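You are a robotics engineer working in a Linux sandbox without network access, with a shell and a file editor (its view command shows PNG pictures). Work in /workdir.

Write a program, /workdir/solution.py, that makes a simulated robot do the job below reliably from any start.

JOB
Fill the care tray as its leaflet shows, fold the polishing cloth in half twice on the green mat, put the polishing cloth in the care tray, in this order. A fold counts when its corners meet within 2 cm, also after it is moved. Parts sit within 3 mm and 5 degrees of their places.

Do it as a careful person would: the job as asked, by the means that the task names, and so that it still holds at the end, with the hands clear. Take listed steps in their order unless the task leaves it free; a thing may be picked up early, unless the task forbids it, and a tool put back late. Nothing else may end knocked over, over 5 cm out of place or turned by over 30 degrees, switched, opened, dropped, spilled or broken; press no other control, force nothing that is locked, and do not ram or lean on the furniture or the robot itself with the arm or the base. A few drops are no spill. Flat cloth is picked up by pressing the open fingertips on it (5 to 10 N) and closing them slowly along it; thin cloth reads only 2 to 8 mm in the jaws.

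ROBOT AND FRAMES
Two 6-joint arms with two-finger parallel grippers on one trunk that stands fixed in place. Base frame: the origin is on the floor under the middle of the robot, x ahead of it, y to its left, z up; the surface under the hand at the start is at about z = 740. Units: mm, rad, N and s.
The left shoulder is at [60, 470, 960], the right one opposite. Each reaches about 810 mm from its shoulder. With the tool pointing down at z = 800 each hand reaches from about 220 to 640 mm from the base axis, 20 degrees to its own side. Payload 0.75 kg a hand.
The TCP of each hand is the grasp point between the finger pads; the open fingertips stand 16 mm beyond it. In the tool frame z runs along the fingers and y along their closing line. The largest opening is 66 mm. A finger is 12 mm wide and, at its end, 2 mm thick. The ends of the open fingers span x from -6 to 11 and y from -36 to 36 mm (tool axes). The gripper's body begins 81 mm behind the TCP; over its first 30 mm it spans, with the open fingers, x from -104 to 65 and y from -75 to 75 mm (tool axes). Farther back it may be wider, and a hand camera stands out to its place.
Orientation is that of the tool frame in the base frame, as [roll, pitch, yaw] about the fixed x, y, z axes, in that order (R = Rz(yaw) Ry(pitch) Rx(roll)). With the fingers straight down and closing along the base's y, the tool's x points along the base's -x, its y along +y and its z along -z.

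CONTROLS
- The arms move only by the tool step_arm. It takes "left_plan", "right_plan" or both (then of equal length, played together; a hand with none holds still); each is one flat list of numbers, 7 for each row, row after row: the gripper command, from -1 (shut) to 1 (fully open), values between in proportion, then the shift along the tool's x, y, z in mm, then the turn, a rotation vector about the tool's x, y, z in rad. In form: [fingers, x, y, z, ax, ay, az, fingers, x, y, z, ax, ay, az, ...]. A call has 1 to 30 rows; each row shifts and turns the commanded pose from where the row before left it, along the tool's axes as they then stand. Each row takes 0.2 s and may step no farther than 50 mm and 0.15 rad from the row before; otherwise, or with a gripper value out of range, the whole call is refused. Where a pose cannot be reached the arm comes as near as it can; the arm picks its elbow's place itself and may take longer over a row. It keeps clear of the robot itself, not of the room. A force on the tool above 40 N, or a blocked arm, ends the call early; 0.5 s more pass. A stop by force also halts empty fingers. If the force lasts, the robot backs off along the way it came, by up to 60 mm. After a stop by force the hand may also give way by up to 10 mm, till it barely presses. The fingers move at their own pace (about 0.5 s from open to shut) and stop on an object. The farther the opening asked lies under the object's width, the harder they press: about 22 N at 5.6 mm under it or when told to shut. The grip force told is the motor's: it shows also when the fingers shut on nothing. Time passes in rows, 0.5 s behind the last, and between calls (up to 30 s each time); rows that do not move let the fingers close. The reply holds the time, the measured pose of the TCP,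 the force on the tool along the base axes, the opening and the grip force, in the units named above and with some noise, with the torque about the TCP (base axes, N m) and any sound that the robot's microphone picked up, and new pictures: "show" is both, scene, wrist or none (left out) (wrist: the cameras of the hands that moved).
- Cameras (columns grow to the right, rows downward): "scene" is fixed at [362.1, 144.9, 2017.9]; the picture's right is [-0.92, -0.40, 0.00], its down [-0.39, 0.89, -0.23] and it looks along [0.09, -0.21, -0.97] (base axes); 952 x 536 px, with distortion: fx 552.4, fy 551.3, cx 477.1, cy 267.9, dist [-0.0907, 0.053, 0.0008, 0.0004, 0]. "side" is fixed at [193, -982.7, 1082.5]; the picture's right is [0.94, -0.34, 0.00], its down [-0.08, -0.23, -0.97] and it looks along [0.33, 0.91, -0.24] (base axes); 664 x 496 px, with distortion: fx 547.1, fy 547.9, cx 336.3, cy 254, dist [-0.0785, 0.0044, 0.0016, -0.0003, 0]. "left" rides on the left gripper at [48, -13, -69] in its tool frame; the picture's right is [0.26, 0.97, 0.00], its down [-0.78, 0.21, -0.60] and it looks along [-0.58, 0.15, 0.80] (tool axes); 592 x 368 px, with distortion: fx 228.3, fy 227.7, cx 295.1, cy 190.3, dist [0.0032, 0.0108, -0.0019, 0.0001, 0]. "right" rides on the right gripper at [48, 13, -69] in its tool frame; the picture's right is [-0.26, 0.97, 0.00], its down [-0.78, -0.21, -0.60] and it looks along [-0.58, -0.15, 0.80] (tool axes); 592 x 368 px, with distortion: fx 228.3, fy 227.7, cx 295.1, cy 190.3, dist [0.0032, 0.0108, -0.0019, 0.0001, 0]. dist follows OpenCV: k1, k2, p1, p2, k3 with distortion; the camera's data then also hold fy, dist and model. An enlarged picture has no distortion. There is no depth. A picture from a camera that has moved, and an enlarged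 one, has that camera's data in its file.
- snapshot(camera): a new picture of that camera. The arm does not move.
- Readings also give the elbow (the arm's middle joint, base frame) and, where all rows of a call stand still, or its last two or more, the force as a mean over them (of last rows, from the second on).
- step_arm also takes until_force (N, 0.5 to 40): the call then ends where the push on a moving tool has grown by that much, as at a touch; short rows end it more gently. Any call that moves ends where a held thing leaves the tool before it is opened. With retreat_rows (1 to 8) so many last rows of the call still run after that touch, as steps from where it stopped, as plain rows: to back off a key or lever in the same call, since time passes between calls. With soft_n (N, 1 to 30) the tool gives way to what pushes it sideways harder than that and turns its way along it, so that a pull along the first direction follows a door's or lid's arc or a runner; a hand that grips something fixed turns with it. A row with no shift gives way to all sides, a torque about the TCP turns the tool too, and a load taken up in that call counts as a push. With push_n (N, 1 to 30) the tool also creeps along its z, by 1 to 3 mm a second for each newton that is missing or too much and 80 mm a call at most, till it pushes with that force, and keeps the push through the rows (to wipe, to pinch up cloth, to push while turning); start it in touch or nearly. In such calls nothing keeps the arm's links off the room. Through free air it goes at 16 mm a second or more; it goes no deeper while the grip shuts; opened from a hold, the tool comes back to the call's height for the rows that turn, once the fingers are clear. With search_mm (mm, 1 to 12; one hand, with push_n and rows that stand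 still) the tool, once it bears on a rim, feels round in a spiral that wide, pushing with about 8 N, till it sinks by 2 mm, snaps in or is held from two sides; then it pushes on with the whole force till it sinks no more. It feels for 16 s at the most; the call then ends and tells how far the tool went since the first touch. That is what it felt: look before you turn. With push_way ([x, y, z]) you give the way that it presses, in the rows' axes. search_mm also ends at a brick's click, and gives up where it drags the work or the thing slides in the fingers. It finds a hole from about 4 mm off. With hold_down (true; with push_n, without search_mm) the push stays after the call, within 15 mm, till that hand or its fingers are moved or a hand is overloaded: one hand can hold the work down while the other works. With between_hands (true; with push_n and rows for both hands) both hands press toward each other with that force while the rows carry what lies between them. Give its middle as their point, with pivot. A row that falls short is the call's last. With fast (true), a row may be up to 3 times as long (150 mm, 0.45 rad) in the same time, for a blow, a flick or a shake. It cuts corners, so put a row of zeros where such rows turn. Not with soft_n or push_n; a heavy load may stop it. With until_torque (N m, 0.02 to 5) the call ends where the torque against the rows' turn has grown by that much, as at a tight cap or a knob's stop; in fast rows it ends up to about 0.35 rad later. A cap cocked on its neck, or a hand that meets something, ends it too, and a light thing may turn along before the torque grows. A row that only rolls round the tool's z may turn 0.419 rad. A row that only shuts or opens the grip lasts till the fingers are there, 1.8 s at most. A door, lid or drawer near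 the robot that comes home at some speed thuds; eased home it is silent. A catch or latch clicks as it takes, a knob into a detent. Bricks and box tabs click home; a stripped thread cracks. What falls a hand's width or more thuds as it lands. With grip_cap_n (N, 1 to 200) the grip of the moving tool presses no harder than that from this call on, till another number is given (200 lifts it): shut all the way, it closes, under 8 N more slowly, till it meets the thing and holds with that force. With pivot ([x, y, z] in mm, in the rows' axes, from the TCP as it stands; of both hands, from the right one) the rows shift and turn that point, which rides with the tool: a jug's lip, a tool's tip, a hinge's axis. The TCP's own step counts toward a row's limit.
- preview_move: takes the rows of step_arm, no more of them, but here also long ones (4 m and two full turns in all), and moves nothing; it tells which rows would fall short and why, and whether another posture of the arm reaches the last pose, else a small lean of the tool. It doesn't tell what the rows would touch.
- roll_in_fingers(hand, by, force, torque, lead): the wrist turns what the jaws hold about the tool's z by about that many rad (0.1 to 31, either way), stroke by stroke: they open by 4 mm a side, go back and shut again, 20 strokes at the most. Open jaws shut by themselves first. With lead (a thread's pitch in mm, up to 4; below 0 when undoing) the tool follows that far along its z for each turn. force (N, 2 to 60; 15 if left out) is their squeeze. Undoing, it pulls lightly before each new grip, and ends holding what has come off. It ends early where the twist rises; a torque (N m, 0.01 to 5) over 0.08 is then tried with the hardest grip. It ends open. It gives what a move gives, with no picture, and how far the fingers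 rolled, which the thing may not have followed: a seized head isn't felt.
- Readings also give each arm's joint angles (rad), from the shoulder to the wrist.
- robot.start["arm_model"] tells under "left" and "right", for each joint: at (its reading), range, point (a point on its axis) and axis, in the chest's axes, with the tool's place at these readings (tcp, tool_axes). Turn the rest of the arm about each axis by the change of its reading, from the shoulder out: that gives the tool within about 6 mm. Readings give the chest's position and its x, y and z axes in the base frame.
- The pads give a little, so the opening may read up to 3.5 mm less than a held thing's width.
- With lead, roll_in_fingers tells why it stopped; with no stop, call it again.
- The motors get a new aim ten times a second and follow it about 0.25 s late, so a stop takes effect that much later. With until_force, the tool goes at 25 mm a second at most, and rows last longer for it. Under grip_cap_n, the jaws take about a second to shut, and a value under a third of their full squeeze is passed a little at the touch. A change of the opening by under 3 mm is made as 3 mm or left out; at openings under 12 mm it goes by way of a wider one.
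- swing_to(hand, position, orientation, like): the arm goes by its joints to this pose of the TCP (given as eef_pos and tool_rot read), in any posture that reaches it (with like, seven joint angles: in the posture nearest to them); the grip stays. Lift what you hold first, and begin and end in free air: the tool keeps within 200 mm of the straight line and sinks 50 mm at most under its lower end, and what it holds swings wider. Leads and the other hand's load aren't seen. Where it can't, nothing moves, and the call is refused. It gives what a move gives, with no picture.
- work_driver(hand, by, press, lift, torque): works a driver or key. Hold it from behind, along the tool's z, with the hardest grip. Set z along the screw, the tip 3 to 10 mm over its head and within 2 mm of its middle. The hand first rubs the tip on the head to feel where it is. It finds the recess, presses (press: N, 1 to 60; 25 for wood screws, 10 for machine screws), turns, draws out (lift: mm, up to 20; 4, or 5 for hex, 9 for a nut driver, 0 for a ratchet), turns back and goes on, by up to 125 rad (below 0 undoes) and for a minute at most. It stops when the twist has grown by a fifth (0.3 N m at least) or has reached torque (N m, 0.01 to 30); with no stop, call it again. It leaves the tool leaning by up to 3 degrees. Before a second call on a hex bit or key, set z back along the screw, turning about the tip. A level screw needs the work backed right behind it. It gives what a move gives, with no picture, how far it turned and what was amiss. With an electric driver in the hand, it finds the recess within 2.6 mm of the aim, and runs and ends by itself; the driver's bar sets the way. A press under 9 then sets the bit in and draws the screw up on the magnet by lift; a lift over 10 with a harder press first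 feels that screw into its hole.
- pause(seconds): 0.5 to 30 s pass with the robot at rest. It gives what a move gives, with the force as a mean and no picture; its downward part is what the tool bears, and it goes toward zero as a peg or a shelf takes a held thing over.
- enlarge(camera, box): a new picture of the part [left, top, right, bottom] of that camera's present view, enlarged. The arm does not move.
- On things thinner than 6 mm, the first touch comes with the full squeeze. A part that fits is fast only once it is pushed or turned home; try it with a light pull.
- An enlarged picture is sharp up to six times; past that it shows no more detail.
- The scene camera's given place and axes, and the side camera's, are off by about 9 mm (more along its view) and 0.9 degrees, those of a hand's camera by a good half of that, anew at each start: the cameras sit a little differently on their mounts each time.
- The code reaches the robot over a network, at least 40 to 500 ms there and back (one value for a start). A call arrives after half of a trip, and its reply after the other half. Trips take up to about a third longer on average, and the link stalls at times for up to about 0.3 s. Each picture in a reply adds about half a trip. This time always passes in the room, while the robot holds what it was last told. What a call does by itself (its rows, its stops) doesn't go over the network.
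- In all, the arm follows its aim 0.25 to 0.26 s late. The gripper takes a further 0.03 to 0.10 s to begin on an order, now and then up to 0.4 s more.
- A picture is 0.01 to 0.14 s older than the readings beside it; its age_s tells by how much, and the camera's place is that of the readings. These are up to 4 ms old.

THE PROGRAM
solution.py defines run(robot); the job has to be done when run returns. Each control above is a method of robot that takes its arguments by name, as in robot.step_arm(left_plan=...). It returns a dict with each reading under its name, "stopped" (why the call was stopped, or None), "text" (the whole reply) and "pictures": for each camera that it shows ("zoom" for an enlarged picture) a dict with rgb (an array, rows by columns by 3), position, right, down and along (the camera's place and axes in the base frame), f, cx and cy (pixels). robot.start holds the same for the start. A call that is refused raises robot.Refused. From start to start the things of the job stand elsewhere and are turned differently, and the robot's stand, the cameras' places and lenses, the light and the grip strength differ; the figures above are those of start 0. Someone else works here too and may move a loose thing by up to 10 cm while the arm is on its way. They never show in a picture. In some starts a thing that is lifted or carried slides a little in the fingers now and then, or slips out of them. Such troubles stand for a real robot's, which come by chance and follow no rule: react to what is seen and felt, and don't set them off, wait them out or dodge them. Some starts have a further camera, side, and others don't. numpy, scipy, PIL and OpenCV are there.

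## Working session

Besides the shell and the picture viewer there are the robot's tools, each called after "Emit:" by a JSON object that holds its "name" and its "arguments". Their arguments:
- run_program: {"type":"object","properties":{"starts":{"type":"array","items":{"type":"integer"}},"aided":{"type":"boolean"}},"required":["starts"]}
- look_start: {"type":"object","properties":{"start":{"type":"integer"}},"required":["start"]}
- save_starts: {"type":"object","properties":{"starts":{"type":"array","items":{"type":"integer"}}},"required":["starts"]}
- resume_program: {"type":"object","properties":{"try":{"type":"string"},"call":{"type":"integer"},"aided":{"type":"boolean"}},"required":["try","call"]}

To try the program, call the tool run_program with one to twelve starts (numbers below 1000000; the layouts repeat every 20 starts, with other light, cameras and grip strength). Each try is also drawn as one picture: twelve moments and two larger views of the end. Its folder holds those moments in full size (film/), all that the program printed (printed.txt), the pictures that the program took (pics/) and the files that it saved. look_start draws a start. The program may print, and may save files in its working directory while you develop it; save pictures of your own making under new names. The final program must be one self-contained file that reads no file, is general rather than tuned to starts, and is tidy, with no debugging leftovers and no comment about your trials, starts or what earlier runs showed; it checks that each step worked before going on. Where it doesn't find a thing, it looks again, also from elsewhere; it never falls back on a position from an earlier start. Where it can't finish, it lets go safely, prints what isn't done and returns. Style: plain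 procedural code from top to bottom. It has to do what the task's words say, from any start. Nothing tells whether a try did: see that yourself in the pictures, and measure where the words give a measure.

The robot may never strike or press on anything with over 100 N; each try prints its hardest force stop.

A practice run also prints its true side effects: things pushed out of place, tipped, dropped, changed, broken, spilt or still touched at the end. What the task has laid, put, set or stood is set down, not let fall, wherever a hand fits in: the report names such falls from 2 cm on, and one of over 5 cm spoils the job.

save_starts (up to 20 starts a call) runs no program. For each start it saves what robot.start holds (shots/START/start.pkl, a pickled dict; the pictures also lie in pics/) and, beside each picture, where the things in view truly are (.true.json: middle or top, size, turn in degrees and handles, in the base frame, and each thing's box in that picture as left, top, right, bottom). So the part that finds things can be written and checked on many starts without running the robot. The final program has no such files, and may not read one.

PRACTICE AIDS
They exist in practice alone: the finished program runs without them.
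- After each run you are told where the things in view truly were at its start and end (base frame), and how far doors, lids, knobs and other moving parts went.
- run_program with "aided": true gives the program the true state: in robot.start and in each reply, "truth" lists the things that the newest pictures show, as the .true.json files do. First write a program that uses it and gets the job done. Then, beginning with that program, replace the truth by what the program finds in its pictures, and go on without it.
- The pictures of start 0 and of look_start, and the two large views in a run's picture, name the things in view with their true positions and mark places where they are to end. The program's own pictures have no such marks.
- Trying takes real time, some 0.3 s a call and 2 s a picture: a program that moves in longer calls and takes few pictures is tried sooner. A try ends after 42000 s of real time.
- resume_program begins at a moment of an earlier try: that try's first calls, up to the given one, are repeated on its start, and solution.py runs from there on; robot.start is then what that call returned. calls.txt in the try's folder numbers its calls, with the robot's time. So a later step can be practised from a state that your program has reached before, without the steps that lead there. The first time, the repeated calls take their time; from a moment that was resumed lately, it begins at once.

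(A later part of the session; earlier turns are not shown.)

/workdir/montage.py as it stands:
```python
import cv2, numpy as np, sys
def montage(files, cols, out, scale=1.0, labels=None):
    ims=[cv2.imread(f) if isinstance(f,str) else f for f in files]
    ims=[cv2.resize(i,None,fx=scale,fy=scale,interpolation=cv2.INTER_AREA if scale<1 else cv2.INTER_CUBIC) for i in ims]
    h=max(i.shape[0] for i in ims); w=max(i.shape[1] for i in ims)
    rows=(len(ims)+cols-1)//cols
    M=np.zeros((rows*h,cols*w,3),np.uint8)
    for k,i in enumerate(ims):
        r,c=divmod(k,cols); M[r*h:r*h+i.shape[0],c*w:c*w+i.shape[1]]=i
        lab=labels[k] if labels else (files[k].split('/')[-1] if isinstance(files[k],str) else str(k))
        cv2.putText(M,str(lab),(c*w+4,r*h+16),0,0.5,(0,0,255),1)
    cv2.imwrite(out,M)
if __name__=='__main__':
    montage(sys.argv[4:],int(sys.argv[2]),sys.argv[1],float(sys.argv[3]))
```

```bash
cd /workdir && ls && cat build.sh devhook.py replay.py
```

```text
__pycache__
a1.py
a2.py
a3.py
a4.py
a5.py
a6.py
a7.py
build.sh
devhook.py
dv.py
e1.py
e2.py
e3.py
exp_common.py
montage.py
pics
replay.py
runs
s0_head.py
s1_arm.py
s2_eye.py
s3_survey.py
shots
solution.py
start0
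t1.py
v
#!/bin/bash
cd /workdir; cat s[0-8]_*.py "$@" devhook.py > solution.py; python3 -m py_compile solution.py


# ================================================================ development only
import pickle as _pickle, time as _time, traceback as _tb
np.set_printoptions(precision=2, suppress=True, linewidth=170)
class _Logger:
    def __init__(s, robot):
        s._r = robot; s.start = robot.start; s.Refused = robot.Refused; s.log = [('start', {}, s._pack(robot.start))]
    def _pack(s, r):
        d = dict(r); d['pictures'] = {}
        for c, p in (r.get('pictures') or {}).items():
            p = dict(p); p['png'] = cv2.imencode('.png', p.pop('rgb')[:, :, ::-1], [cv2.IMWRITE_PNG_COMPRESSION, 1])[1]; d['pictures'][c] = p
        return d
    def __getattr__(s, name):
        def f(**kw):
            r = getattr(s._r, name)(**kw); s.log.append((name, kw, s._pack(r))); return r
        return f
def _truth(r): return {t['name'].replace('touch up ', '').replace('filler ', '') + ('_top' if 'top' in t else ''): t for t in r.get('truth', [])}
_run = run
def run(robot):
    if getattr(robot, 'replaying', False): return _run(robot)
    lg = _Logger(robot); t = _time.process_time()
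    try: _run(lg)
    except Exception: _tb.print_exc()
    finally:
        _pickle.dump(lg.log, open('log.pkl', 'wb')); print('cpu', round(_time.process_time() - t, 1))
import pickle, cv2, numpy as np, importlib.util, glob
from montage import montage
np.set_printoptions(precision=2, suppress=True, linewidth=170)
class End(BaseException): pass
def rundir(r): return r if isinstance(r,str) else glob.glob(f'/workdir/runs/{r:03d}_*')[0]
def unpack(r):
    r=dict(r); r['pictures']={c:dict(p,rgb=cv2.imdecode(p['png'],1)[:,:,::-1].copy()) for c,p in r['pictures'].items()}; return r
class Replay:
    replaying=True
    class Refused(Exception): pass
    def __init__(s,run):
        s.log=pickle.load(open(rundir(run)+'/log.pkl','rb')); s.start=unpack(s.log[0][2]); s.i=0
    def __getattr__(s,name):
        def f(**kw):
            s.i+=1
            if s.i>=len(s.log) or s.log[s.i][0]!=name: raise End(f'diverged at {s.i}: {name}')
            return unpack(s.log[s.i][2])
        return f
def module(path='/workdir/solution.py'):
    spec=importlib.util.spec_from_file_location('sol',path); m=importlib.util.module_from_spec(spec); spec.loader.exec_module(m); return m
def draw(im,pts,col=(0,0,255),r=1):
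    for u in np.reshape(pts,(-1,2)):
        if np.isfinite(u).all() and abs(u).max()<1e4: cv2.circle(im,(int(round(u[0]*16)),int(round(u[1]*16))),int(r*16),col,-1,cv2.LINE_AA,4)
    return im
def bgr(view): return view.rgb[:,:,::-1].copy()
```

```bash
cd /workdir && cat s0_head.py s1_arm.py
```

```text
"""Fill the care tray, fold the polishing cloth twice and lay it in the tray.

Lengths are in mm. A pose is a 4 x 4 matrix in the base frame. A hand's pose is that of its
tip frame: the tool's axes, with the origin midway between the two fingertips.
"""
from types import SimpleNamespace

import cv2
import numpy as np
from scipy import ndimage
from scipy.spatial.transform import Rotation

HANDS = ("left", "right")
SIDE = {"left": 1, "right": -1}
UP = np.array([0.0, 0.0, 1.0])

# The robot.
TIP = np.array([3.8, 0.0, 16.0])            # the tip frame's origin, from the TCP
OPEN = 66.0
MOVING_JOINTS = [0, 1, 3, 4, 5, 6]
FRICTION = np.radians([0.12, 0.45, 0.3, 0.12, 0.15, 0.15])   # how far a joint trails its aim
DROOP = np.radians([0.0, 0.5, 0.6, 0.5, 0.5, 0.0])           # its sag for a lever of 300 mm

# The bench. Heights count from the bench top, places in the tray from the tray's middle.
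BENCH_Z = 740.0
MAT_HALF, MAT_TOP = (175.0, 180.0), 2.0
TRAY_HALF, TRAY_TOP, TRAY_FLOOR, INSERT_TOP = (165.0, 106.0), 30.0, 4.0, 22.0
BAY_MIDDLE = (56.0, 0.0)
CLEARANCE = 0.7

# The parts, in the leaflet's order. Round ones are stacks of (colour, from height, to height,
# lower radius, upper radius); the sticks are boxes. "hole" is the place shown on the leaflet.
PEN_BODY = ("black", 0, 61, 8, 8)
PARTS = {
    "polish tin": dict(hole=(-121, 66), foot=25, height=36,
                       stack=[("green", 0, 27, 25, 25), ("metal", 27, 36, 25.5, 25.5)]),
    "oil bottle": dict(hole=(-73, 20), foot=16, height=88,
                       stack=[("amber", 0, 60, 16, 16), ("amber", 60, 72, 16, 9), ("white", 72, 88, 10, 10)]),
    "wax brush": dict(hole=(-136, 4), foot=12, height=82,
                      stack=[("wood", 0, 43, 12, 11.5), ("metal", 43, 55, 11, 11), ("black", 55, 82, 10, 13)]),
    "beech pen": dict(hole=(-69, -35), foot=8, height=96, stack=[PEN_BODY, ("beech", 61, 96, 8.5, 8.5)]),
    "white pen": dict(hole=(-69, -80), foot=8, height=96, stack=[PEN_BODY, ("white", 61, 96, 8.5, 8.5)]),
    "beech stick": dict(hole=(-124, -36), box=(8, 12), height=60, colour="beech"),
    "white stick": dict(hole=(-124, -80), box=(8, 12), height=60, colour="white"),
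}

# Where the unknowns lie in the vector that the pictures refine.
MAT, TRAY, SCENE = slice(0, 4), slice(4, 7), slice(7, 13)
ARM = {"left": slice(13, 37), "right": slice(37, 61)}
UNKNOWNS = 61
SLACK_SPREAD = np.r_[[0.5] * 3, np.radians([0.12] * 3)]


class Stuck(Exception):
    """The job cannot go on."""


# ---------------------------------------------------------------- geometry

def turn(vector):
    return cv2.Rodrigues(np.asarray(vector, float))[0]


def turn_of(matrix):
    return Rotation.from_matrix(matrix).as_rotvec()


def frame(place, axes=None):
    pose = np.eye(4)
    pose[:3, 3] = place
    if axes is not None:
        pose[:3, :3] = axes
    return pose


def carry(pose, points):
    return np.asarray(points, float) @ pose[:3, :3].T + pose[:3, 3]


def shifted(pose, shift):
    return frame(pose[:3, 3] + shift, pose[:3, :3])


def nudged(pose, twist):
    return frame(pose[:3, 3] + twist[:3], turn(twist[3:]) @ pose[:3, :3])


def difference(pose, start):
    return np.r_[pose[:3, 3] - start[:3, 3], turn_of(pose[:3, :3] @ start[:3, :3].T)]


def heading(angle):
    return np.array([np.cos(angle), np.sin(angle), 0.0])


def bearing(vector):
    return np.arctan2(vector[1], vector[0])


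def wrap(angle, period=2 * np.pi):
    return (angle + period / 2) % period - period / 2


def unit(vectors):
    return vectors / (np.linalg.norm(vectors, axis=-1, keepdims=True) + 1e-12)


def squared_up(matrix):
    u, _, v = np.linalg.svd(matrix)
    return u @ v


def hand_axes(yaw, lean=0.0, side_lean=0.0):
    """Fingers down, the camera looking toward yaw; a lean swings the fingertips that way."""
    return turn(UP * yaw) @ turn([side_lean, 0, 0]) @ turn([0, -lean, 0]) @ np.diag([-1.0, 1.0, -1.0])


# ---------------------------------------------------------------- the arms

def make_arm(start, hand):
    model = start["arm_model"][hand]
    chest = frame(start["chest position"], squared_up(np.array(start["chest axes"]).T))
    tool = chest @ frame(model["tcp"], squared_up(np.array(model["tool_axes"]).T))
    points = carry(chest, model["point"])[MOVING_JOINTS]
    return SimpleNamespace(
        at=np.array(model["at"])[MOVING_JOINTS], limits=np.array(model["range"])[MOVING_JOINTS],
        points=points, axes=unit(np.array(model["axis"])[MOVING_JOINTS] @ chest[:3, :3].T),
        tip=tool @ frame(TIP), shoulder=points[1], lead=np.zeros(6), gap=OPEN, lens=None, last_look=None)


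def chain(arm, joints):
    """The tip's pose at these joint angles, with each joint's point and axis."""
    pose, points, axes = np.eye(4), [], []
    for point, axis, angle in zip(arm.points, arm.axes, joints - arm.at):
        points.append(carry(pose, point))
        axes.append(pose[:3, :3] @ axis)
        rotation = turn(axis * angle)
        pose = pose @ frame(point - rotation @ point, rotation)
    return pose @ arm.tip, np.array(points), np.array(axes)


def joint_twists(pose, points, axes):
    return np.vstack([np.cross(axes, pose[:3, 3] - points).T, axes.T])


def levers(pose, points, axes):
    """The lever of the weight about each joint, in units of 300 mm."""
    weights = np.array([points[4]] * 3 + [pose[:3, 3]] * 3)
    return (np.cross(weights - points, -UP) * axes).sum(1) / 300


def solve_joints(arm, goal, joints, true_pose=None):
    scale = np.array([1, 1, 1, 200, 200, 200.0])
    for _ in range(25):
        pose, points, axes = chain(arm, joints)
        error = difference(goal, true_pose(joints) if true_pose else pose) * scale
        if np.abs(error).max() < 0.01:
            break
        twists = joint_twists(pose, points, axes) * scale[:, None]
        step = np.linalg.solve(twists.T @ twists + 25 * np.eye(6), twists.T @ error)
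        joints = joints + step * min(1, 0.4 / np.abs(step).max())
    return joints


def read_pose(w, hand):
    axes = Rotation.from_euler("xyz", w.reading[hand + "_tool_rot"]).as_matrix()
    return frame(w.reading[hand + "_eef_pos"], axes) @ frame(TIP)


def read_joints(w, hand):
    return solve_joints(w.arms[hand], read_pose(w, hand), np.array(w.reading[hand + "_joint angles"])[MOVING_JOINTS])


def true_pose(w, hand, joints=None):
    """Where the tip really is at these readings, by the errors that the pictures have shown."""
    arm, errors = w.arms[hand], w.state[ARM[hand]]
    joints = read_joints(w, hand) if joints is None else joints
    bend = np.r_[0, errors[6:8], 0, errors[8], 0] * levers(*chain(arm, joints))
    pose = shifted(chain(arm, joints + errors[:6] + bend)[0], errors[9:12])
    return nudged(pose @ nudged(np.eye(4), errors[12:18]), errors[18:24])


def error_twists(w, hand, joints):
    """How the tip's true pose changes with each of that arm's errors."""
    pose, points, axes = chain(w.arms[hand], joints)
    twists = joint_twists(pose, points, axes)
    bends = (twists * levers(pose, points, axes))[:, [1, 2, 4]]
    return np.hstack([twists, bends, np.eye(6)[:, :3], np.kron(np.eye(2), pose[:3, :3]), np.eye(6)])


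def within_reach(w, hand, pose, spare=12.0):
    """Whether the arm gets there elbow up, unstretched, with its wrist bent and inside its range."""
    arm = w.arms[hand]
    upper, fore, tool = np.linalg.norm(np.diff(np.vstack([arm.points[[1, 2, 4]], arm.tip[:3, 3]]), axis=0), axis=1)
    to_wrist = pose[:3, 3] - tool * pose[:3, 2] - arm.shoulder
    span, out = np.linalg.norm(to_wrist), heading(bearing(to_wrist))
    if not 190 < span < upper + fore - spare or to_wrist @ out < 150:
        return False
    slope = np.arcsin(to_wrist[2] / span) - np.arccos((span ** 2 + fore ** 2 - upper ** 2) / (2 * span * fore))
    forearm = out * np.cos(slope) + UP * np.sin(slope)
    hinge = np.cross(forearm, pose[:3, 2])
    bend = np.arccos(forearm @ pose[:3, 2])
    return 0.3 < bend < 1.9 and unit(hinge) @ np.cross(UP, out) > 0 and unit(hinge) @ pose[:3, 1] > -0.88


def call(w, control, **arguments):
    reply = getattr(w.robot, control)(**arguments)
    if "left_eef_pos" in reply:
        w.reading = reply
    return reply


def aim_of(arm, joints, lead):
    """The TCP pose to ask for so that the soft joints come to rest at these angles."""
    return chain(arm, joints + lead - DROOP * levers(*chain(arm, joints)))[0] @ frame(-TIP)


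def plan_rows(w, hand, poses, gaps):
    """Rows that lead the tip through these true poses, and the joint angles aimed at last."""
    arm, joints, rows = w.arms[hand], read_joints(w, hand), []
    lead = arm.lead
    aim = aim_of(arm, joints, lead)
    for pose, gap in zip(poses, gaps):
        following = solve_joints(arm, pose, joints, lambda angles: true_pose(w, hand, angles))
        lead = np.clip(lead + 2.5 * (following - joints), -FRICTION, FRICTION)
        step = np.linalg.inv(aim) @ aim_of(arm, following, lead)
        shift, rotation = step[:3, 3], turn_of(step[:3, :3])
        share = min(1, 49 / (np.linalg.norm(shift) + 1e-9), 0.148 / (np.linalg.norm(rotation) + 1e-9))
        rows += [2 * gap / OPEN - 1, *(shift * share), *(rotation * share)]
        aim, joints = aim @ frame(shift * share, turn(rotation * share)), following
    return [float(value) for value in rows], joints + lead


def play(w, tracks, gaps=None, **options):
    """Move through the poses of each hand's track, one a row. Returns why it stopped, or None."""
    count = len(next(iter(tracks.values())))
    gaps = {hand: np.broadcast_to((gaps or {}).get(hand, w.arms[hand].gap), count) for hand in tracks}
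    for first in range(0, count, 30):
        plans = {hand: plan_rows(w, hand, tracks[hand][first:first + 30], gaps[hand][first:first + 30])
                 for hand in tracks}
        reply = call(w, "step_arm", show="none", **{hand + "_plan": plans[hand][0] for hand in plans}, **options)
        for hand, (_, aimed) in plans.items():
            w.arms[hand].lead = np.clip(aimed - read_joints(w, hand), -FRICTION, FRICTION)
            w.arms[hand].gap = float(gaps[hand][first:first + 30][-1])
        if reply["stopped"]:
            return reply["stopped"]
    return None


def glide(w, paths, stride=30.0, gaps=None, **options):
    """Go along straight pieces through each hand's list of poses, easing in and out."""
    paths = {hand: [true_pose(w, hand)] + list(poses) for hand, poses in paths.items()}
    steps = {hand: [difference(b, a) for a, b in zip(poses, poses[1:])] for hand, poses in paths.items()}
    lengths = np.max([[max(np.linalg.norm(step[:3]) / stride, np.linalg.norm(step[3:]) / 0.1, 1e-6) for step in own]
                      for own in steps.values()], axis=0)
    marks = np.r_[0, np.cumsum(lengths)]
    pace = np.ones(int(np.ceil(marks[-1])) + (2 if marks[-1] > 1.5 else 0))
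    pace[[0, -1]] = 0.4
    along = np.cumsum(pace) / pace.sum() * marks[-1]
    pieces = np.clip(np.searchsorted(marks, along) - 1, 0, len(lengths) - 1)
    tracks = {hand: [nudged(paths[hand][k], steps[hand][k] * (s - marks[k]) / lengths[k]) for k, s in zip(pieces, along)]
              for hand in paths}
    return play(w, tracks, gaps, **options)


def settle(w, goals, within=0.5, point=(0, 0, 0), tries=8):
    """Repeat small corrections till the given point of each hand is that near its goal."""
    for _ in range(tries):
        misses = [np.linalg.norm(carry(true_pose(w, hand), point) - carry(goal, point)) for hand, goal in goals.items()]
        if max(misses) < within or glide(w, {hand: [goal] for hand, goal in goals.items()}):
            break


def set_gap(w, gaps, rows=2, **options):
    """Open or shut the fingers while the arms stand still."""
    plans = {}
    for hand, gap in gaps.items():
        series = np.broadcast_to(gap, max(rows, np.size(gap)))
        plans[hand + "_plan"] = [float(v) for value in series for v in (2 * value / OPEN - 1, 0, 0, 0, 0, 0, 0)]
        w.arms[hand].gap = float(series[-1])
    return call(w, "step_arm", show="none", **plans, **options)["stopped"]


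def park_pose(w, hand):
    return frame(w.arms[hand].shoulder + [200, 110 * SIDE[hand], 30], hand_axes(0.0))
```

```bash
cd /workdir && cat s2_eye.py
```

```text
# ---------------------------------------------------------------- cameras

def make_view(picture, name):
    """A picture with its lens, in log colours. Its pose has the axes right, down and along."""
    axes = squared_up(np.array([picture["right"], picture["down"], picture["along"]]).T)
    rgb = np.ascontiguousarray(picture["rgb"][:, :, :3])
    return SimpleNamespace(
        name=name, told=frame(picture["position"], axes), pose=None, joints=None,
        focal=np.array([picture["f"], picture.get("fy", picture["f"])]), centre=np.array([picture["cx"], picture["cy"]]),
        dist=np.array(picture.get("dist", np.zeros(5)), float), rgb=rgb, hidden=np.zeros(rgb.shape[:2], bool),
        log=np.log(cv2.GaussianBlur(rgb.astype(np.float32), (0, 0), 0.7) + 12))


def project(view, points):
    local = (np.asarray(points, float) - view.pose[:3, 3]) @ view.pose[:3, :3]
    x, y = np.moveaxis(local[..., :2] / np.maximum(local[..., 2:], 1e-3), -1, 0)
    k1, k2, p1, p2, k3 = view.dist
    r = np.minimum(x * x + y * y, 4)
    stretch = 1 + r * (k1 + r * (k2 + r * k3))
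    bent = [x * stretch + 2 * p1 * x * y + p2 * (r + 2 * x * x), y * stretch + 2 * p2 * x * y + p1 * (r + 2 * y * y)]
    return np.stack(bent, -1) * view.focal + view.centre


def sample(image, pixels):
    """The image's values at these pixels; NaN outside it."""
    flat = np.clip(pixels, -9, 9999).astype(np.float32).reshape(-1, 2)
    padded = np.resize(flat, (len(flat) // 1000 + 1, 1000, 2))
    values = cv2.remap(image.astype(np.float32, copy=False), padded, None, cv2.INTER_LINEAR,
                       borderMode=cv2.BORDER_CONSTANT, borderValue=(np.nan,) * 4)
    return values.reshape((-1,) + image.shape[2:])[:len(flat)].reshape(pixels.shape[:-1] + image.shape[2:])


def hide(view, points, margin=2):
    """Mark the pixels that a convex body with these corners covers."""
    local = (points - view.pose[:3, 3]) @ view.pose[:3, :3]
    near, far = points[local[:, 2] < 5], points[local[:, 2] >= 5]
    if len(far) < 3:
        return
    share = (local[local[:, 2] >= 5, 2] - 5)[:, None] / (local[local[:, 2] >= 5, 2][:, None] - local[local[:, 2] < 5, 2])
    cut = (far[:, None] + share[..., None] * (near - far[:, None])).reshape(-1, 3)
    outline = cv2.convexHull(np.clip(project(view, np.vstack([far, cut])), -2e4, 2e4).round().astype(np.int32))
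    mask = cv2.fillConvexPoly(np.zeros(view.hidden.shape, np.uint8), outline, 1)
    view.hidden |= cv2.dilate(mask, np.ones((2 * margin + 1,) * 2, np.uint8)) > 0


def finger_blocks(gap):
    """The corners of the convex pieces of both fingers, in the tip frame."""
    levels = [(0, -5, 5, 0, 2), (-43, -22, 15, 4.5, 23), (-52, -26, 21, 5, 27), (-64, -30, 24, 6, 27), (-97, -25, 15, 8, 27)]
    rings = [np.array([(x, gap / 2 + y, z) for x in level[:2] for y in level[2:]]) for z, *level in levels]
    return [np.vstack(pair) * [1, side, 1] for side in (1, -1) for pair in zip(rings, rings[1:])]


def place_view(w, view):
    if view.name == "scene":
        view.pose = nudged(view.told, w.state[SCENE])
    else:
        view.pose = true_pose(w, view.name, view.joints) @ w.arms[view.name].lens


def loosen(w, hand, kept):
    """Keep only this share of the arm's passing error, which the model of its joints leaves out."""
    slack = np.arange(UNKNOWNS)[ARM[hand]][18:]
    w.state[slack] *= kept
    w.spread[slack] *= kept
    w.spread[:, slack] *= kept
    w.spread[slack, slack] += (1 - kept ** 2) * SLACK_SPREAD ** 2


def look(w, name, around=None):
    """A new picture from that camera; enlarged on the points `around`, if given."""
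    if around is None:
        view = make_view(call(w, "snapshot", camera=name)["pictures"][name], name)
    else:
        whole = w.lenses[name]
        whole.joints = None
        place_view(w, whole)
        pixels, size = project(whole, around), np.array(whole.rgb.shape[1::-1])
        half = size / 2 * np.clip((np.ptp(pixels, axis=0) / size).max(), 1 / 6, 0.9)
        middle = np.clip((pixels.min(0) + pixels.max(0)) / 2, half, size - half)
        box = [float(value) for value in np.r_[middle - half, middle + half]]
        view = make_view(call(w, "enlarge", camera=name, box=box)["pictures"]["zoom"], name)
    if name == "scene":
        place_view(w, view)
        return view
    arm, view.joints = w.arms[name], read_joints(w, name)
    pose = chain(arm, view.joints)[0]
    if arm.last_look is not None:
        travel = difference(pose, arm.last_look)
        loosen(w, name, np.exp(-np.linalg.norm(travel[:3]) / 150 - np.linalg.norm(travel[3:]) - 0.01))
    arm.last_look = pose
    place_view(w, view)
    for block in finger_blocks(w.reading[name + "_finger_gap"]):
        hide(view, carry(view.pose @ np.linalg.inv(arm.lens), block), int(2 + view.focal[0] / 200))
    return view


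# ---------------------------------------------------------------- edges
# An outline is an array of rows: a point on an edge, the way along the edge, the way inward.

def straight(start, end, inward, count):
    start, end = np.array(start, float), np.array(end, float)
    points = start + (end - start) * ((np.arange(count) + 1) / (count + 1))[:, None]
    return np.stack(np.broadcast_arrays(points, unit(end - start), np.array(inward, float)), 1)


def oblong(middle, half, count):
    corners = np.array(middle, float) + np.array([(1, 1, 0), (-1, 1, 0), (-1, -1, 0), (1, -1, 0)]) * [*half, 0]
    return np.vstack([straight(a, b, np.cross(UP, unit(b - a)), count) for a, b in zip(corners, np.roll(corners, -1, 0))])


def ring(middle, radius, count):
    outward = np.array([heading(angle) for angle in np.arange(count) * 2 * np.pi / count])
    return np.stack([middle + radius * outward, np.cross(UP, outward), -outward], 1)


def carry_outline(pose, outline):
    return outline @ pose[:3, :3].T + np.array([1, 0, 0])[:, None] * pose[:3, 3]


def find_edges(view, shade, outline, reach, least):
    """Search across an outline for the largest rise of `shade` toward its inside.

    A shade of several channels is searched for the largest change. Returns the pixels found,
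    the normals there, and which rows were found and which could be seen at all."""
    points = outline[:, 0]
    pixels = project(view, points)
    along = unit(project(view, points + 0.1 * outline[:, 1]) - pixels)
    normals = along[:, ::-1] * [-1, 1]
    normals *= np.sign(((project(view, points + 0.1 * outline[:, 2]) - pixels) * normals).sum(1))[:, None]
    width = 4 + int(min(reach, 16) / 4)
    offsets = np.arange(-int(2 * reach) - width, int(2 * reach) + width + 1) / 2
    line = pixels[:, None] + offsets[:, None] * normals[:, None]
    masked = np.where(view.hidden.reshape(view.hidden.shape + (1,) * (shade.ndim - 2)), np.float32(np.nan), shade)
    profile = sum(sample(masked, line + k * along[:, None]) for k in (-1, 0, 1)) / 3
    taps = np.arange(-width, width + 1)
    kernel = taps * np.exp(-2.0 * (taps / width) ** 2)
    rise = np.lib.stride_tricks.sliding_window_view(profile, len(kernel), axis=1) @ (kernel / kernel[taps > 0].sum())
    rise = np.nan_to_num(np.linalg.norm(rise, axis=2) if rise.ndim == 3 else rise, nan=-9)
    rows, best = np.arange(len(points)), np.clip(rise.argmax(1), 1, rise.shape[1] - 2)
    before, peak, after = (rise[rows, best + k] for k in (-1, 0, 1))
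    visible = (rise[:, rise.shape[1] // 2] > -9) & ((points - view.pose[:3, 3]) @ view.pose[:3, 2] > 20)
    found = (peak > least) & (peak >= np.maximum(before, after)) & (np.minimum(before, after) > -9)
    across = offsets[best + width] + 0.25 * (before - after) / np.minimum(before - 2 * peak + after, -1e-9) * found
    return pixels + across[:, None] * normals, normals, found, visible


def edge_slopes(view, points, normals):
    """How many pixels an edge moves across itself for each mm that its point moves."""
    pixels = project(view, points)
    return np.stack([((project(view, points + 0.1 * axis) - pixels) * normals).sum(1) for axis in np.eye(3)], 1) * 10


def twist_slopes(slopes, points, origin):
    return np.hstack([slopes, np.cross(points - origin, slopes)])


def robust_step(slopes, misses, scale, stiffness, offset):
    """One Gauss-Newton step that gives little weight to large misses, and the new stiffness."""
    weights = 1 / (1 + (misses / scale) ** 2) ** 2 / max(scale, 0.8) ** 2
    stiffer = stiffness + slopes.T @ (slopes * weights[:, None])
    return np.linalg.solve(stiffer, slopes.T @ (weights * misses) - stiffness @ offset), stiffer


def reaches(first):
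    """Search widths in pixels, shrinking from the first one."""
    return [first * 0.6 ** k for k in range(12) if first * 0.6 ** k > 3] + [3, 2]


# ---------------------------------------------------------------- calibration on mat and tray

def bench_z(w):
    return w.state[2]


def mat_pose(w):
    return frame(w.state[:3], turn(UP * w.state[3]))


def tray_pose(w):
    return frame([*w.state[4:6], bench_z(w)], turn(UP * w.state[6]))


def hole_outline(name):
    part = PARTS[name]
    middle = np.array([*part["hole"], INSERT_TOP])
    if "box" in part:
        return oblong(middle, np.add(part["box"], CLEARANCE), 6)
    return ring(middle, part["foot"] + CLEARANCE, 12 + part["foot"])


def landmark_edges(w, view, kind, reach):
    """The found edges of the mat or of the tray's empty holes: points, pixels, normals, share found."""
    red, green, blue = np.moveaxis(view.log, -1, 0)
    if kind == "mat":
        outline = carry_outline(mat_pose(w), oblong(UP * MAT_TOP, MAT_HALF, 60))
        shade = np.where((red > green + 0.03) | (green > blue + 0.55), np.float32(np.nan), green - blue)
    else:
        outline = carry_outline(tray_pose(w), np.vstack([hole_outline(name) for name in PARTS if name not in w.seated]))
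        shade = -(red + green) / 2
    pixels, normals, found, visible = find_edges(view, shade, outline, reach, 0.09)
    return outline[found, 0], pixels[found], normals[found], visible.sum()


def calibrate(w, view, kinds, reach):
    """Refine the unknowns on one picture. Keeps them as they were if its edges do not fit."""
    before, stiffness = w.state.copy(), np.linalg.inv(w.spread)
    for width in reaches(reach):
        edges = [landmark_edges(w, view, kind, width) for kind in kinds]
        local = [carry(np.linalg.inv(mat_pose(w) if kind == "mat" else tray_pose(w)), found[0])
                 for kind, found in zip(kinds, edges)]
        for scale in (width, width / 2, width / 3):
            rows, misses = [], []
            for kind, own, (_, pixels, normals, _) in zip(kinds, local, edges):
                pose = mat_pose(w) if kind == "mat" else tray_pose(w)
                points = carry(pose, own)
                slopes, row = edge_slopes(view, points, normals), np.zeros((len(points), UNKNOWNS))
                row[:, [0, 1, 2, 3] if kind == "mat" else [4, 5, 2, 6]] = \
                    twist_slopes(slopes, points, pose[:3, 3])[:, [0, 1, 2, 5]]
                if view.name == "scene":
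                    row[:, SCENE] = -twist_slopes(slopes, points, view.pose[:3, 3])
                else:
                    tip = (view.pose @ np.linalg.inv(w.arms[view.name].lens))[:3, 3]
                    row[:, ARM[view.name]] = -twist_slopes(slopes, points, tip) @ error_twists(w, view.name, view.joints)
                rows.append(row)
                misses.append(((pixels - project(view, points)) * normals).sum(1))
            misses = np.concatenate(misses)
            step, stiffer = robust_step(np.vstack(rows), misses, scale, stiffness, w.state - before)
            w.state = w.state + step
            place_view(w, view)
    good, visible = (np.abs(misses) < 0.9).sum(), sum(found[3] for found in edges)
    if good < 15 or good < 0.5 * visible:
        w.state = before
        place_view(w, view)
        return False
    w.spread = np.linalg.inv(stiffer)
    return True


def find_lens(w, hand):
    """Find where the hand's camera sits from the open fingertips, seen against a bright ground."""
    arm, outline = w.arms[hand], []
    for side in (1, -1):
        y = w.reading[hand + "_finger_gap"] / 2
        outline += [straight((5, y * side, 0), (-5, y * side, 0), (0, 0.3 * side, -1), 14),
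                    straight((5, (y + 1.8) * side, 0), (7.6, (y + 7.6) * side, -13), (-1, 0, 0), 14),
                    straight((-5, y * side, 0), (-9.8, (y + 1.4) * side, -13), (0, side, 0), 14)]
    outline, told = np.vstack(outline), arm.lens
    view = look(w, hand, carry(true_pose(w, hand), [(x, y, 0) for x in (-22, 22) for y in (-50, 50)]))
    view.hidden[:] = False
    view.pose = told
    shade = np.exp(view.log[..., 0]) / -255
    shifts = np.mgrid[-12:13:1.5, -12:13:1.5, -12:13:1.5].reshape(3, -1).T
    inward = unit(np.cross(outline[:, 0] - told[:3, 3], outline[:, 1]))
    inward *= 1.2 * np.sign((inward * outline[:, 2]).sum(1))[:, None]
    contrast = np.nan_to_num(sample(shade, project(view, outline[:, 0] + inward - shifts[:, None]))
                             - sample(shade, project(view, outline[:, 0] - inward - shifts[:, None])))
    view.pose = shifted(told, shifts[np.minimum(contrast, 0.3).sum(1).argmax()])
    stiffness = np.diag(1 / np.r_[[5.0] * 3, np.radians([0.35] * 3)] ** 2)
    for width in reaches(9):
        pixels, normals, found, _ = find_edges(view, shade, outline, width, 0.08)
        points, pixels, normals = outline[found, 0], pixels[found], normals[found]
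        for scale in (width, width / 2):
            misses = ((pixels - project(view, points)) * normals).sum(1)
            slopes = -twist_slopes(edge_slopes(view, points, normals), points, view.pose[:3, 3])
            view.pose = nudged(view.pose, robust_step(slopes, misses, scale, stiffness, difference(view.pose, told))[0])
    if (np.abs(misses) < 1).sum() < 0.7 * len(outline):
        return False
    arm.lens = view.pose
    return True
```

```bash
cd /workdir && cat s3_survey.py t1.py; ls runs
```

```text
# ---------------------------------------------------------------- finding the bench

def begin(robot):
    """Everything that the program knows: the arms, the cameras, and the unknowns with their spread."""
    start = robot.start
    w = SimpleNamespace(robot=robot, reading=start, arms={hand: make_arm(start, hand) for hand in HANDS},
                        lenses={name: make_view(start["pictures"][name], name) for name in ("scene",) + HANDS},
                        state=np.zeros(UNKNOWNS), seated=[], parts={})
    arm_spread = np.r_[np.radians([1.2, 1.0, 1.0, 2.0, 2.0, 2.0, 0.4, 0.4, 0.4]), [1.5] * 6, np.radians([0.5] * 3), SLACK_SPREAD]
    w.spread = np.diag(np.r_[40, 40, 2, 0.1, 40, 40, 0.1, [8] * 3, np.radians([0.8] * 3), arm_spread, arm_spread] ** 2)
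    w.state[2] = BENCH_Z
    for hand in HANDS:
        w.arms[hand].lens = np.linalg.inv(read_pose(w, hand)) @ w.lenses[hand].told
    return w


def ground_grid(middle, half, step, height):
    """Points of a level grid: rows run along x, columns along y."""
    xs, ys = (np.arange(-half[k], half[k] + step / 2, step) + middle[k] for k in (0, 1))
    return np.stack(np.broadcast_arrays(xs[:, None], ys[None], float(height)), -1)


def colours_at(view, points):
    """Log colours at these points; NaN where they are hidden or out of the picture."""
    return sample(np.where(view.hidden[..., None], np.float32(np.nan), view.log), project(view, points))


def is_yellow(colours):
    red, green, blue = np.moveaxis(colours, -1, 0)
    return (green - blue > 0.42) & (np.abs(red - green - 0.1) < 0.2) & (green - blue > 2.2 * (red - green))


def largest_patch(mask):
    labels, count = ndimage.label(mask)
    return labels == 1 + np.bincount(labels.ravel())[1:].argmax() if count else mask


def find_mat(w, view):
    grid = ground_grid((500, 0), (400, 700), 4, bench_z(w))
    colours = colours_at(view, grid)
    red, green, blue = np.moveaxis(ndimage.uniform_filter(np.nan_to_num(colours), (3, 3, 1)), -1, 0)
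    patch = (green - red > 0.1) & (2 * green - red - blue > 0.2) | is_yellow(colours)
    patch = largest_patch(ndimage.binary_opening(ndimage.binary_closing(patch, iterations=2), iterations=5))
    if patch.sum() * 16 < 2.8 * np.prod(MAT_HALF):
        return False
    middle, _, angle = cv2.minAreaRect(grid[patch][:, :2].astype(np.float32))
    w.state[[0, 1, 3]] = *middle, wrap(np.radians(angle), np.pi / 2)
    return calibrate(w, view, ["mat"], 8)


def find_tray(w, view):
    """Match the tray's red rim, tan insert and white bay, then fit its holes in an enlarged picture."""
    step, best = 4, (0, None, None)
    grid = ground_grid((480, -250), (450, 650), step, bench_z(w) + INSERT_TOP)
    red, green, blue = np.moveaxis(np.nan_to_num(colours_at(view, grid)), -1, 0)
    seen = np.stack([red - green > 0.24, (red - blue > 0.25) & (red - green < 0.27) & (green - blue < 0.55),
                     (np.abs(red - blue) < 0.22) & (green > np.median(green[green > 0]) + 0.5)], -1).astype(np.float32)
    local = ground_grid((0, 0), (200, 200), step, 0)
    for yaw in np.radians(np.arange(-180, 180, 5)):
        x, y, _ = np.moveaxis(local @ turn(UP * yaw), -1, 0)
        inset = np.minimum(TRAY_HALF[0] - np.abs(x), TRAY_HALF[1] - np.abs(y))
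        zones = np.stack([(inset > -3) & (inset < 9), (inset > 9) & (x < -50), (inset > 14) & (x > -40)], -1)
        match = cv2.matchTemplate(seen, (zones / zones.sum((0, 1))).astype(np.float32), cv2.TM_CCORR)
        if match.max() > best[0]:
            best = match.max(), np.add(np.unravel_index(match.argmax(), match.shape), len(local) // 2), yaw
    if best[0] < 1.7:
        return False
    w.state[4:7] = *grid[tuple(best[1])][:2], best[2]
    w.spread[TRAY], w.spread[:, TRAY] = 0, 0
    w.spread[TRAY, TRAY] = np.diag([8.0, 8.0, 0.06]) ** 2
    close = look(w, "scene", carry(tray_pose(w), oblong((-100, 0, INSERT_TOP), (85, 125), 2)[:, 0]))
    return calibrate(w, close, ["holes"], 8 * close.focal[0] / np.linalg.norm(close.pose[:3, 3] - tray_pose(w)[:3, 3]))


def go_high(w, hand, goal, height=170.0, stride=40.0):
    """Go to a pose by way of free air above the things on the bench."""
    here, level = true_pose(w, hand), bench_z(w) + height
    path = [shifted(pose, UP * (level - pose[2, 3])) for pose in (here, goal) if pose[2, 3] < level - 5]
    return glide(w, {hand: path + [goal]}, stride)


def park(w, hand):
    if np.linalg.norm(difference(park_pose(w, hand), true_pose(w, hand))[:3]) > 60:
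        go_high(w, hand, park_pose(w, hand))


def calibrate_arm(w, hand):
    """Look at the fingertips over the cloth, then at the mat and tray from several postures."""
    side, arm = SIDE[hand], w.arms[hand]

    def over_mat(x, y, height, yaw, lean, side_lean=0):
        axes = hand_axes(*np.radians([-side * yaw, lean, side * side_lean]))
        return frame(carry(mat_pose(w), (x, side * y, height)), axes)

    for x, y, lean in [(-80, 40, 12), (-60, 60, 22), (-110, 20, 25), (-90, 80, 30), (-100, 0, 35)]:
        if within_reach(w, hand, over_mat(x, y, 90, 35, lean)):
            go_high(w, hand, over_mat(x, y, 90, 35, lean))
            if find_lens(w, hand):
                break
    else:
        raise Stuck(f"the {hand} fingertips could not be made out")
    postures = [(-170, 90, 150, 0, 0), (-140, 40, 110, 50, 15), (-170, 110, 210, -20, 10, 10), (-110, 200, 150, 80, 0),
                (-190, 260, 170, 25, -5, -10), (-60, 300, 160, 120, -5), (-40, 200, 170, 35, 22), (-200, 330, 150, 55, 8),
                (-150, 230, 150, -15, 0), (-10, 330, 190, 75, 5, -15)]
    fitted = 0
    for posture in postures:
        if within_reach(w, hand, over_mat(*posture)):
            go_high(w, hand, over_mat(*posture), 140)
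            kinds = ["mat", "holes"] if hand == "right" and fitted >= 2 else ["mat"]
            fitted += calibrate(w, look(w, hand), kinds, [36, 14, 8, 5][min(fitted, 3)])
    if fitted < 4:
        raise Stuck(f"the {hand} camera could not make out the mat")


def survey(w):
    glide(w, {hand: [park_pose(w, hand)] for hand in HANDS}, 45, {hand: OPEN for hand in HANDS})
    for finder, thing in ((find_mat, "green mat"), (find_tray, "care tray")):
        for attempt in range(4):
            if finder(w, look(w, "scene")):
                break
            aside = np.array([-40.0, 40.0, 20.0]) * (attempt + 1)
            glide(w, {hand: [shifted(park_pose(w, hand), aside * [1, SIDE[hand], 1])] for hand in HANDS})
        else:
            raise Stuck(f"the {thing} was not found")
    for hand in HANDS:
        calibrate_arm(w, hand)
        park(w, hand)


def run(robot):
    w = begin(robot)
    global calibrate
    cal = calibrate
    def calibrate(w, view, kinds, reach):
        before = view.pose.copy(); ok = cal(w, view, kinds, reach); d = difference(view.pose, before)
        print(view.name, kinds, ok, d[:3], np.degrees(d[3:])); return ok
    survey(w)
    print('mat', w.state[:3], np.degrees(w.state[3]), 'tray', w.state[4:6], np.degrees(w.state[6]), 'truth', _truth(robot.start).get('green mat_top', {}).get('top'))
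    for h in HANDS:
        e = w.state[ARM[h]]; print(h, 'lens', w.arms[h].lens[:3, 3] + TIP, np.degrees(e[:9]), e[9:15], np.degrees(e[15:18]))
    rng = np.random.default_rng(0)
    for i in range(6):
        goal = frame(carry(tray_pose(w), (rng.uniform(-140, -60), rng.uniform(-80, 70), 70)), hand_axes(rng.uniform(-1.5, 1.5)))
        go_high(w, 'right', goal, 130); e = []
        for k in range(7):
            d = difference(true_pose(w, 'right'), goal); e.append(np.linalg.norm(d[:3]))
            if k == 0: d0 = d
            glide(w, {'right': [goal]})
        glide(w, {'right': [shifted(goal, -UP * 8)]}); d1 = difference(true_pose(w, 'right'), shifted(goal, -UP * 8))
        glide(w, {'right': [shifted(goal, UP * 15)]}); d2 = difference(true_pose(w, 'right'), shifted(goal, UP * 15))
        print(d0[:3], np.array(e), np.degrees(d[3:]), 'down', d1[:3], 'up', d2[:3])
002_start0
003_start2
004_start2
005_start5
006_start2
```

```bash
cd /workdir && sed -i "s/if getattr(robot, 'replaying', False): return/if getattr(robot, 'replaying', False) is True: return/" devhook.py && ./build.sh t1.py && cat runs/006_start2/printed.txt && ls runs/006_start2 runs/006_start2/pics | head -80
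```

```text
scene ['mat'] True [0.   0.16 2.09] [-0.11  0.04  0.02]
scene ['holes'] True [-0.37 -3.42  0.81] [ 0.43  0.04 -0.19]
left ['mat'] True [-2.04  4.36  1.  ] [ 0.62  1.02 -2.3 ]
left ['mat'] False [0. 0. 0.] [0. 0. 0.]
left ['mat'] True [ 0.08  0.03 -0.73] [-0.46  0.06 -0.29]
left ['mat'] False [0. 0. 0.] [0. 0. 0.]
left ['mat'] True [ 0.32 -1.04  0.13] [-0.26 -0.15  0.17]
left ['mat'] False [0. 0. 0.] [0. 0. 0.]
left ['mat'] False [0. 0. 0.] [0. 0. 0.]
left ['mat'] False [0. 0. 0.] [0. 0. 0.]
left ['mat'] True [ 0.18 -0.68  0.26] [-0.04  0.    0.08]
left ['mat'] False [0. 0. 0.] [0. 0. 0.]
right ['mat'] False [0. 0. 0.] [0. 0. 0.]
right ['mat'] False [0. 0. 0.] [0. 0. 0.]
right ['mat'] False [0. 0. 0.] [0. 0. 0.]
right ['mat'] False [0. 0. 0.] [0. 0. 0.]
right ['mat'] False [0. 0. 0.] [0. 0. 0.]
right ['mat'] False [0. 0. 0.] [0. 0. 0.]
right ['mat'] False [0. 0. 0.] [0. 0. 0.]
right ['mat'] True [-1.68  5.53  1.72] [1.6  0.32 0.34]
right ['mat'] False [0. 0. 0.] [0. 0. 0.]
right ['mat'] False [0. 0. 0.] [0. 0. 0.]
Traceback (most recent call last):
  File "solution.py", line 730, in run
    if getattr(robot, 'replaying', False): return _run(robot)
                                                  ~~~~^^^^^^^
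  File "solution.py", line 695, in run
    survey(w)
    ~~~~~~^^^
  File "solution.py", line 684, in survey
    calibrate_arm(w, hand)
    ~~~~~~~~~~~~~^^^^^^^^^
  File "solution.py", line 670, in calibrate_arm
    raise Stuck(f"the {hand} camera could not make out the mat")
<run_path>.Stuck: the right camera could not make out the mat
runs/006_start2:
calls.txt
film
film.png
pics
printed.txt
solution.py

runs/006_start2/pics:
000_left.json
000_left.png
000_right.json
000_right.png
000_scene.json
000_scene.png
000_side.json
000_side.png
002_scene.json
002_scene.png
003_scene.json
003_scene.png
004_zoom.json
004_zoom.png
007_zoom.json
007_zoom.png
009_left.json
009_left.png
012_left.json
012_left.png
014_left.json
014_left.png
017_left.json
017_left.png
019_left.json
019_left.png
022_left.json
022_left.png
024_left.json
024_left.png
027_left.json
027_left.png
029_left.json
029_left.png
032_left.json
032_left.png
036_zoom.json
036_zoom.png
038_right.json
038_right.png
041_right.json
041_right.png
043_right.json
043_right.png
046_right.json
046_right.png
048_right.json
048_right.png
051_right.json
051_right.png
053_right.json
053_right.png
056_right.json
056_right.png
058_right.json
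058_right.png
061_right.json
061_right.png
```

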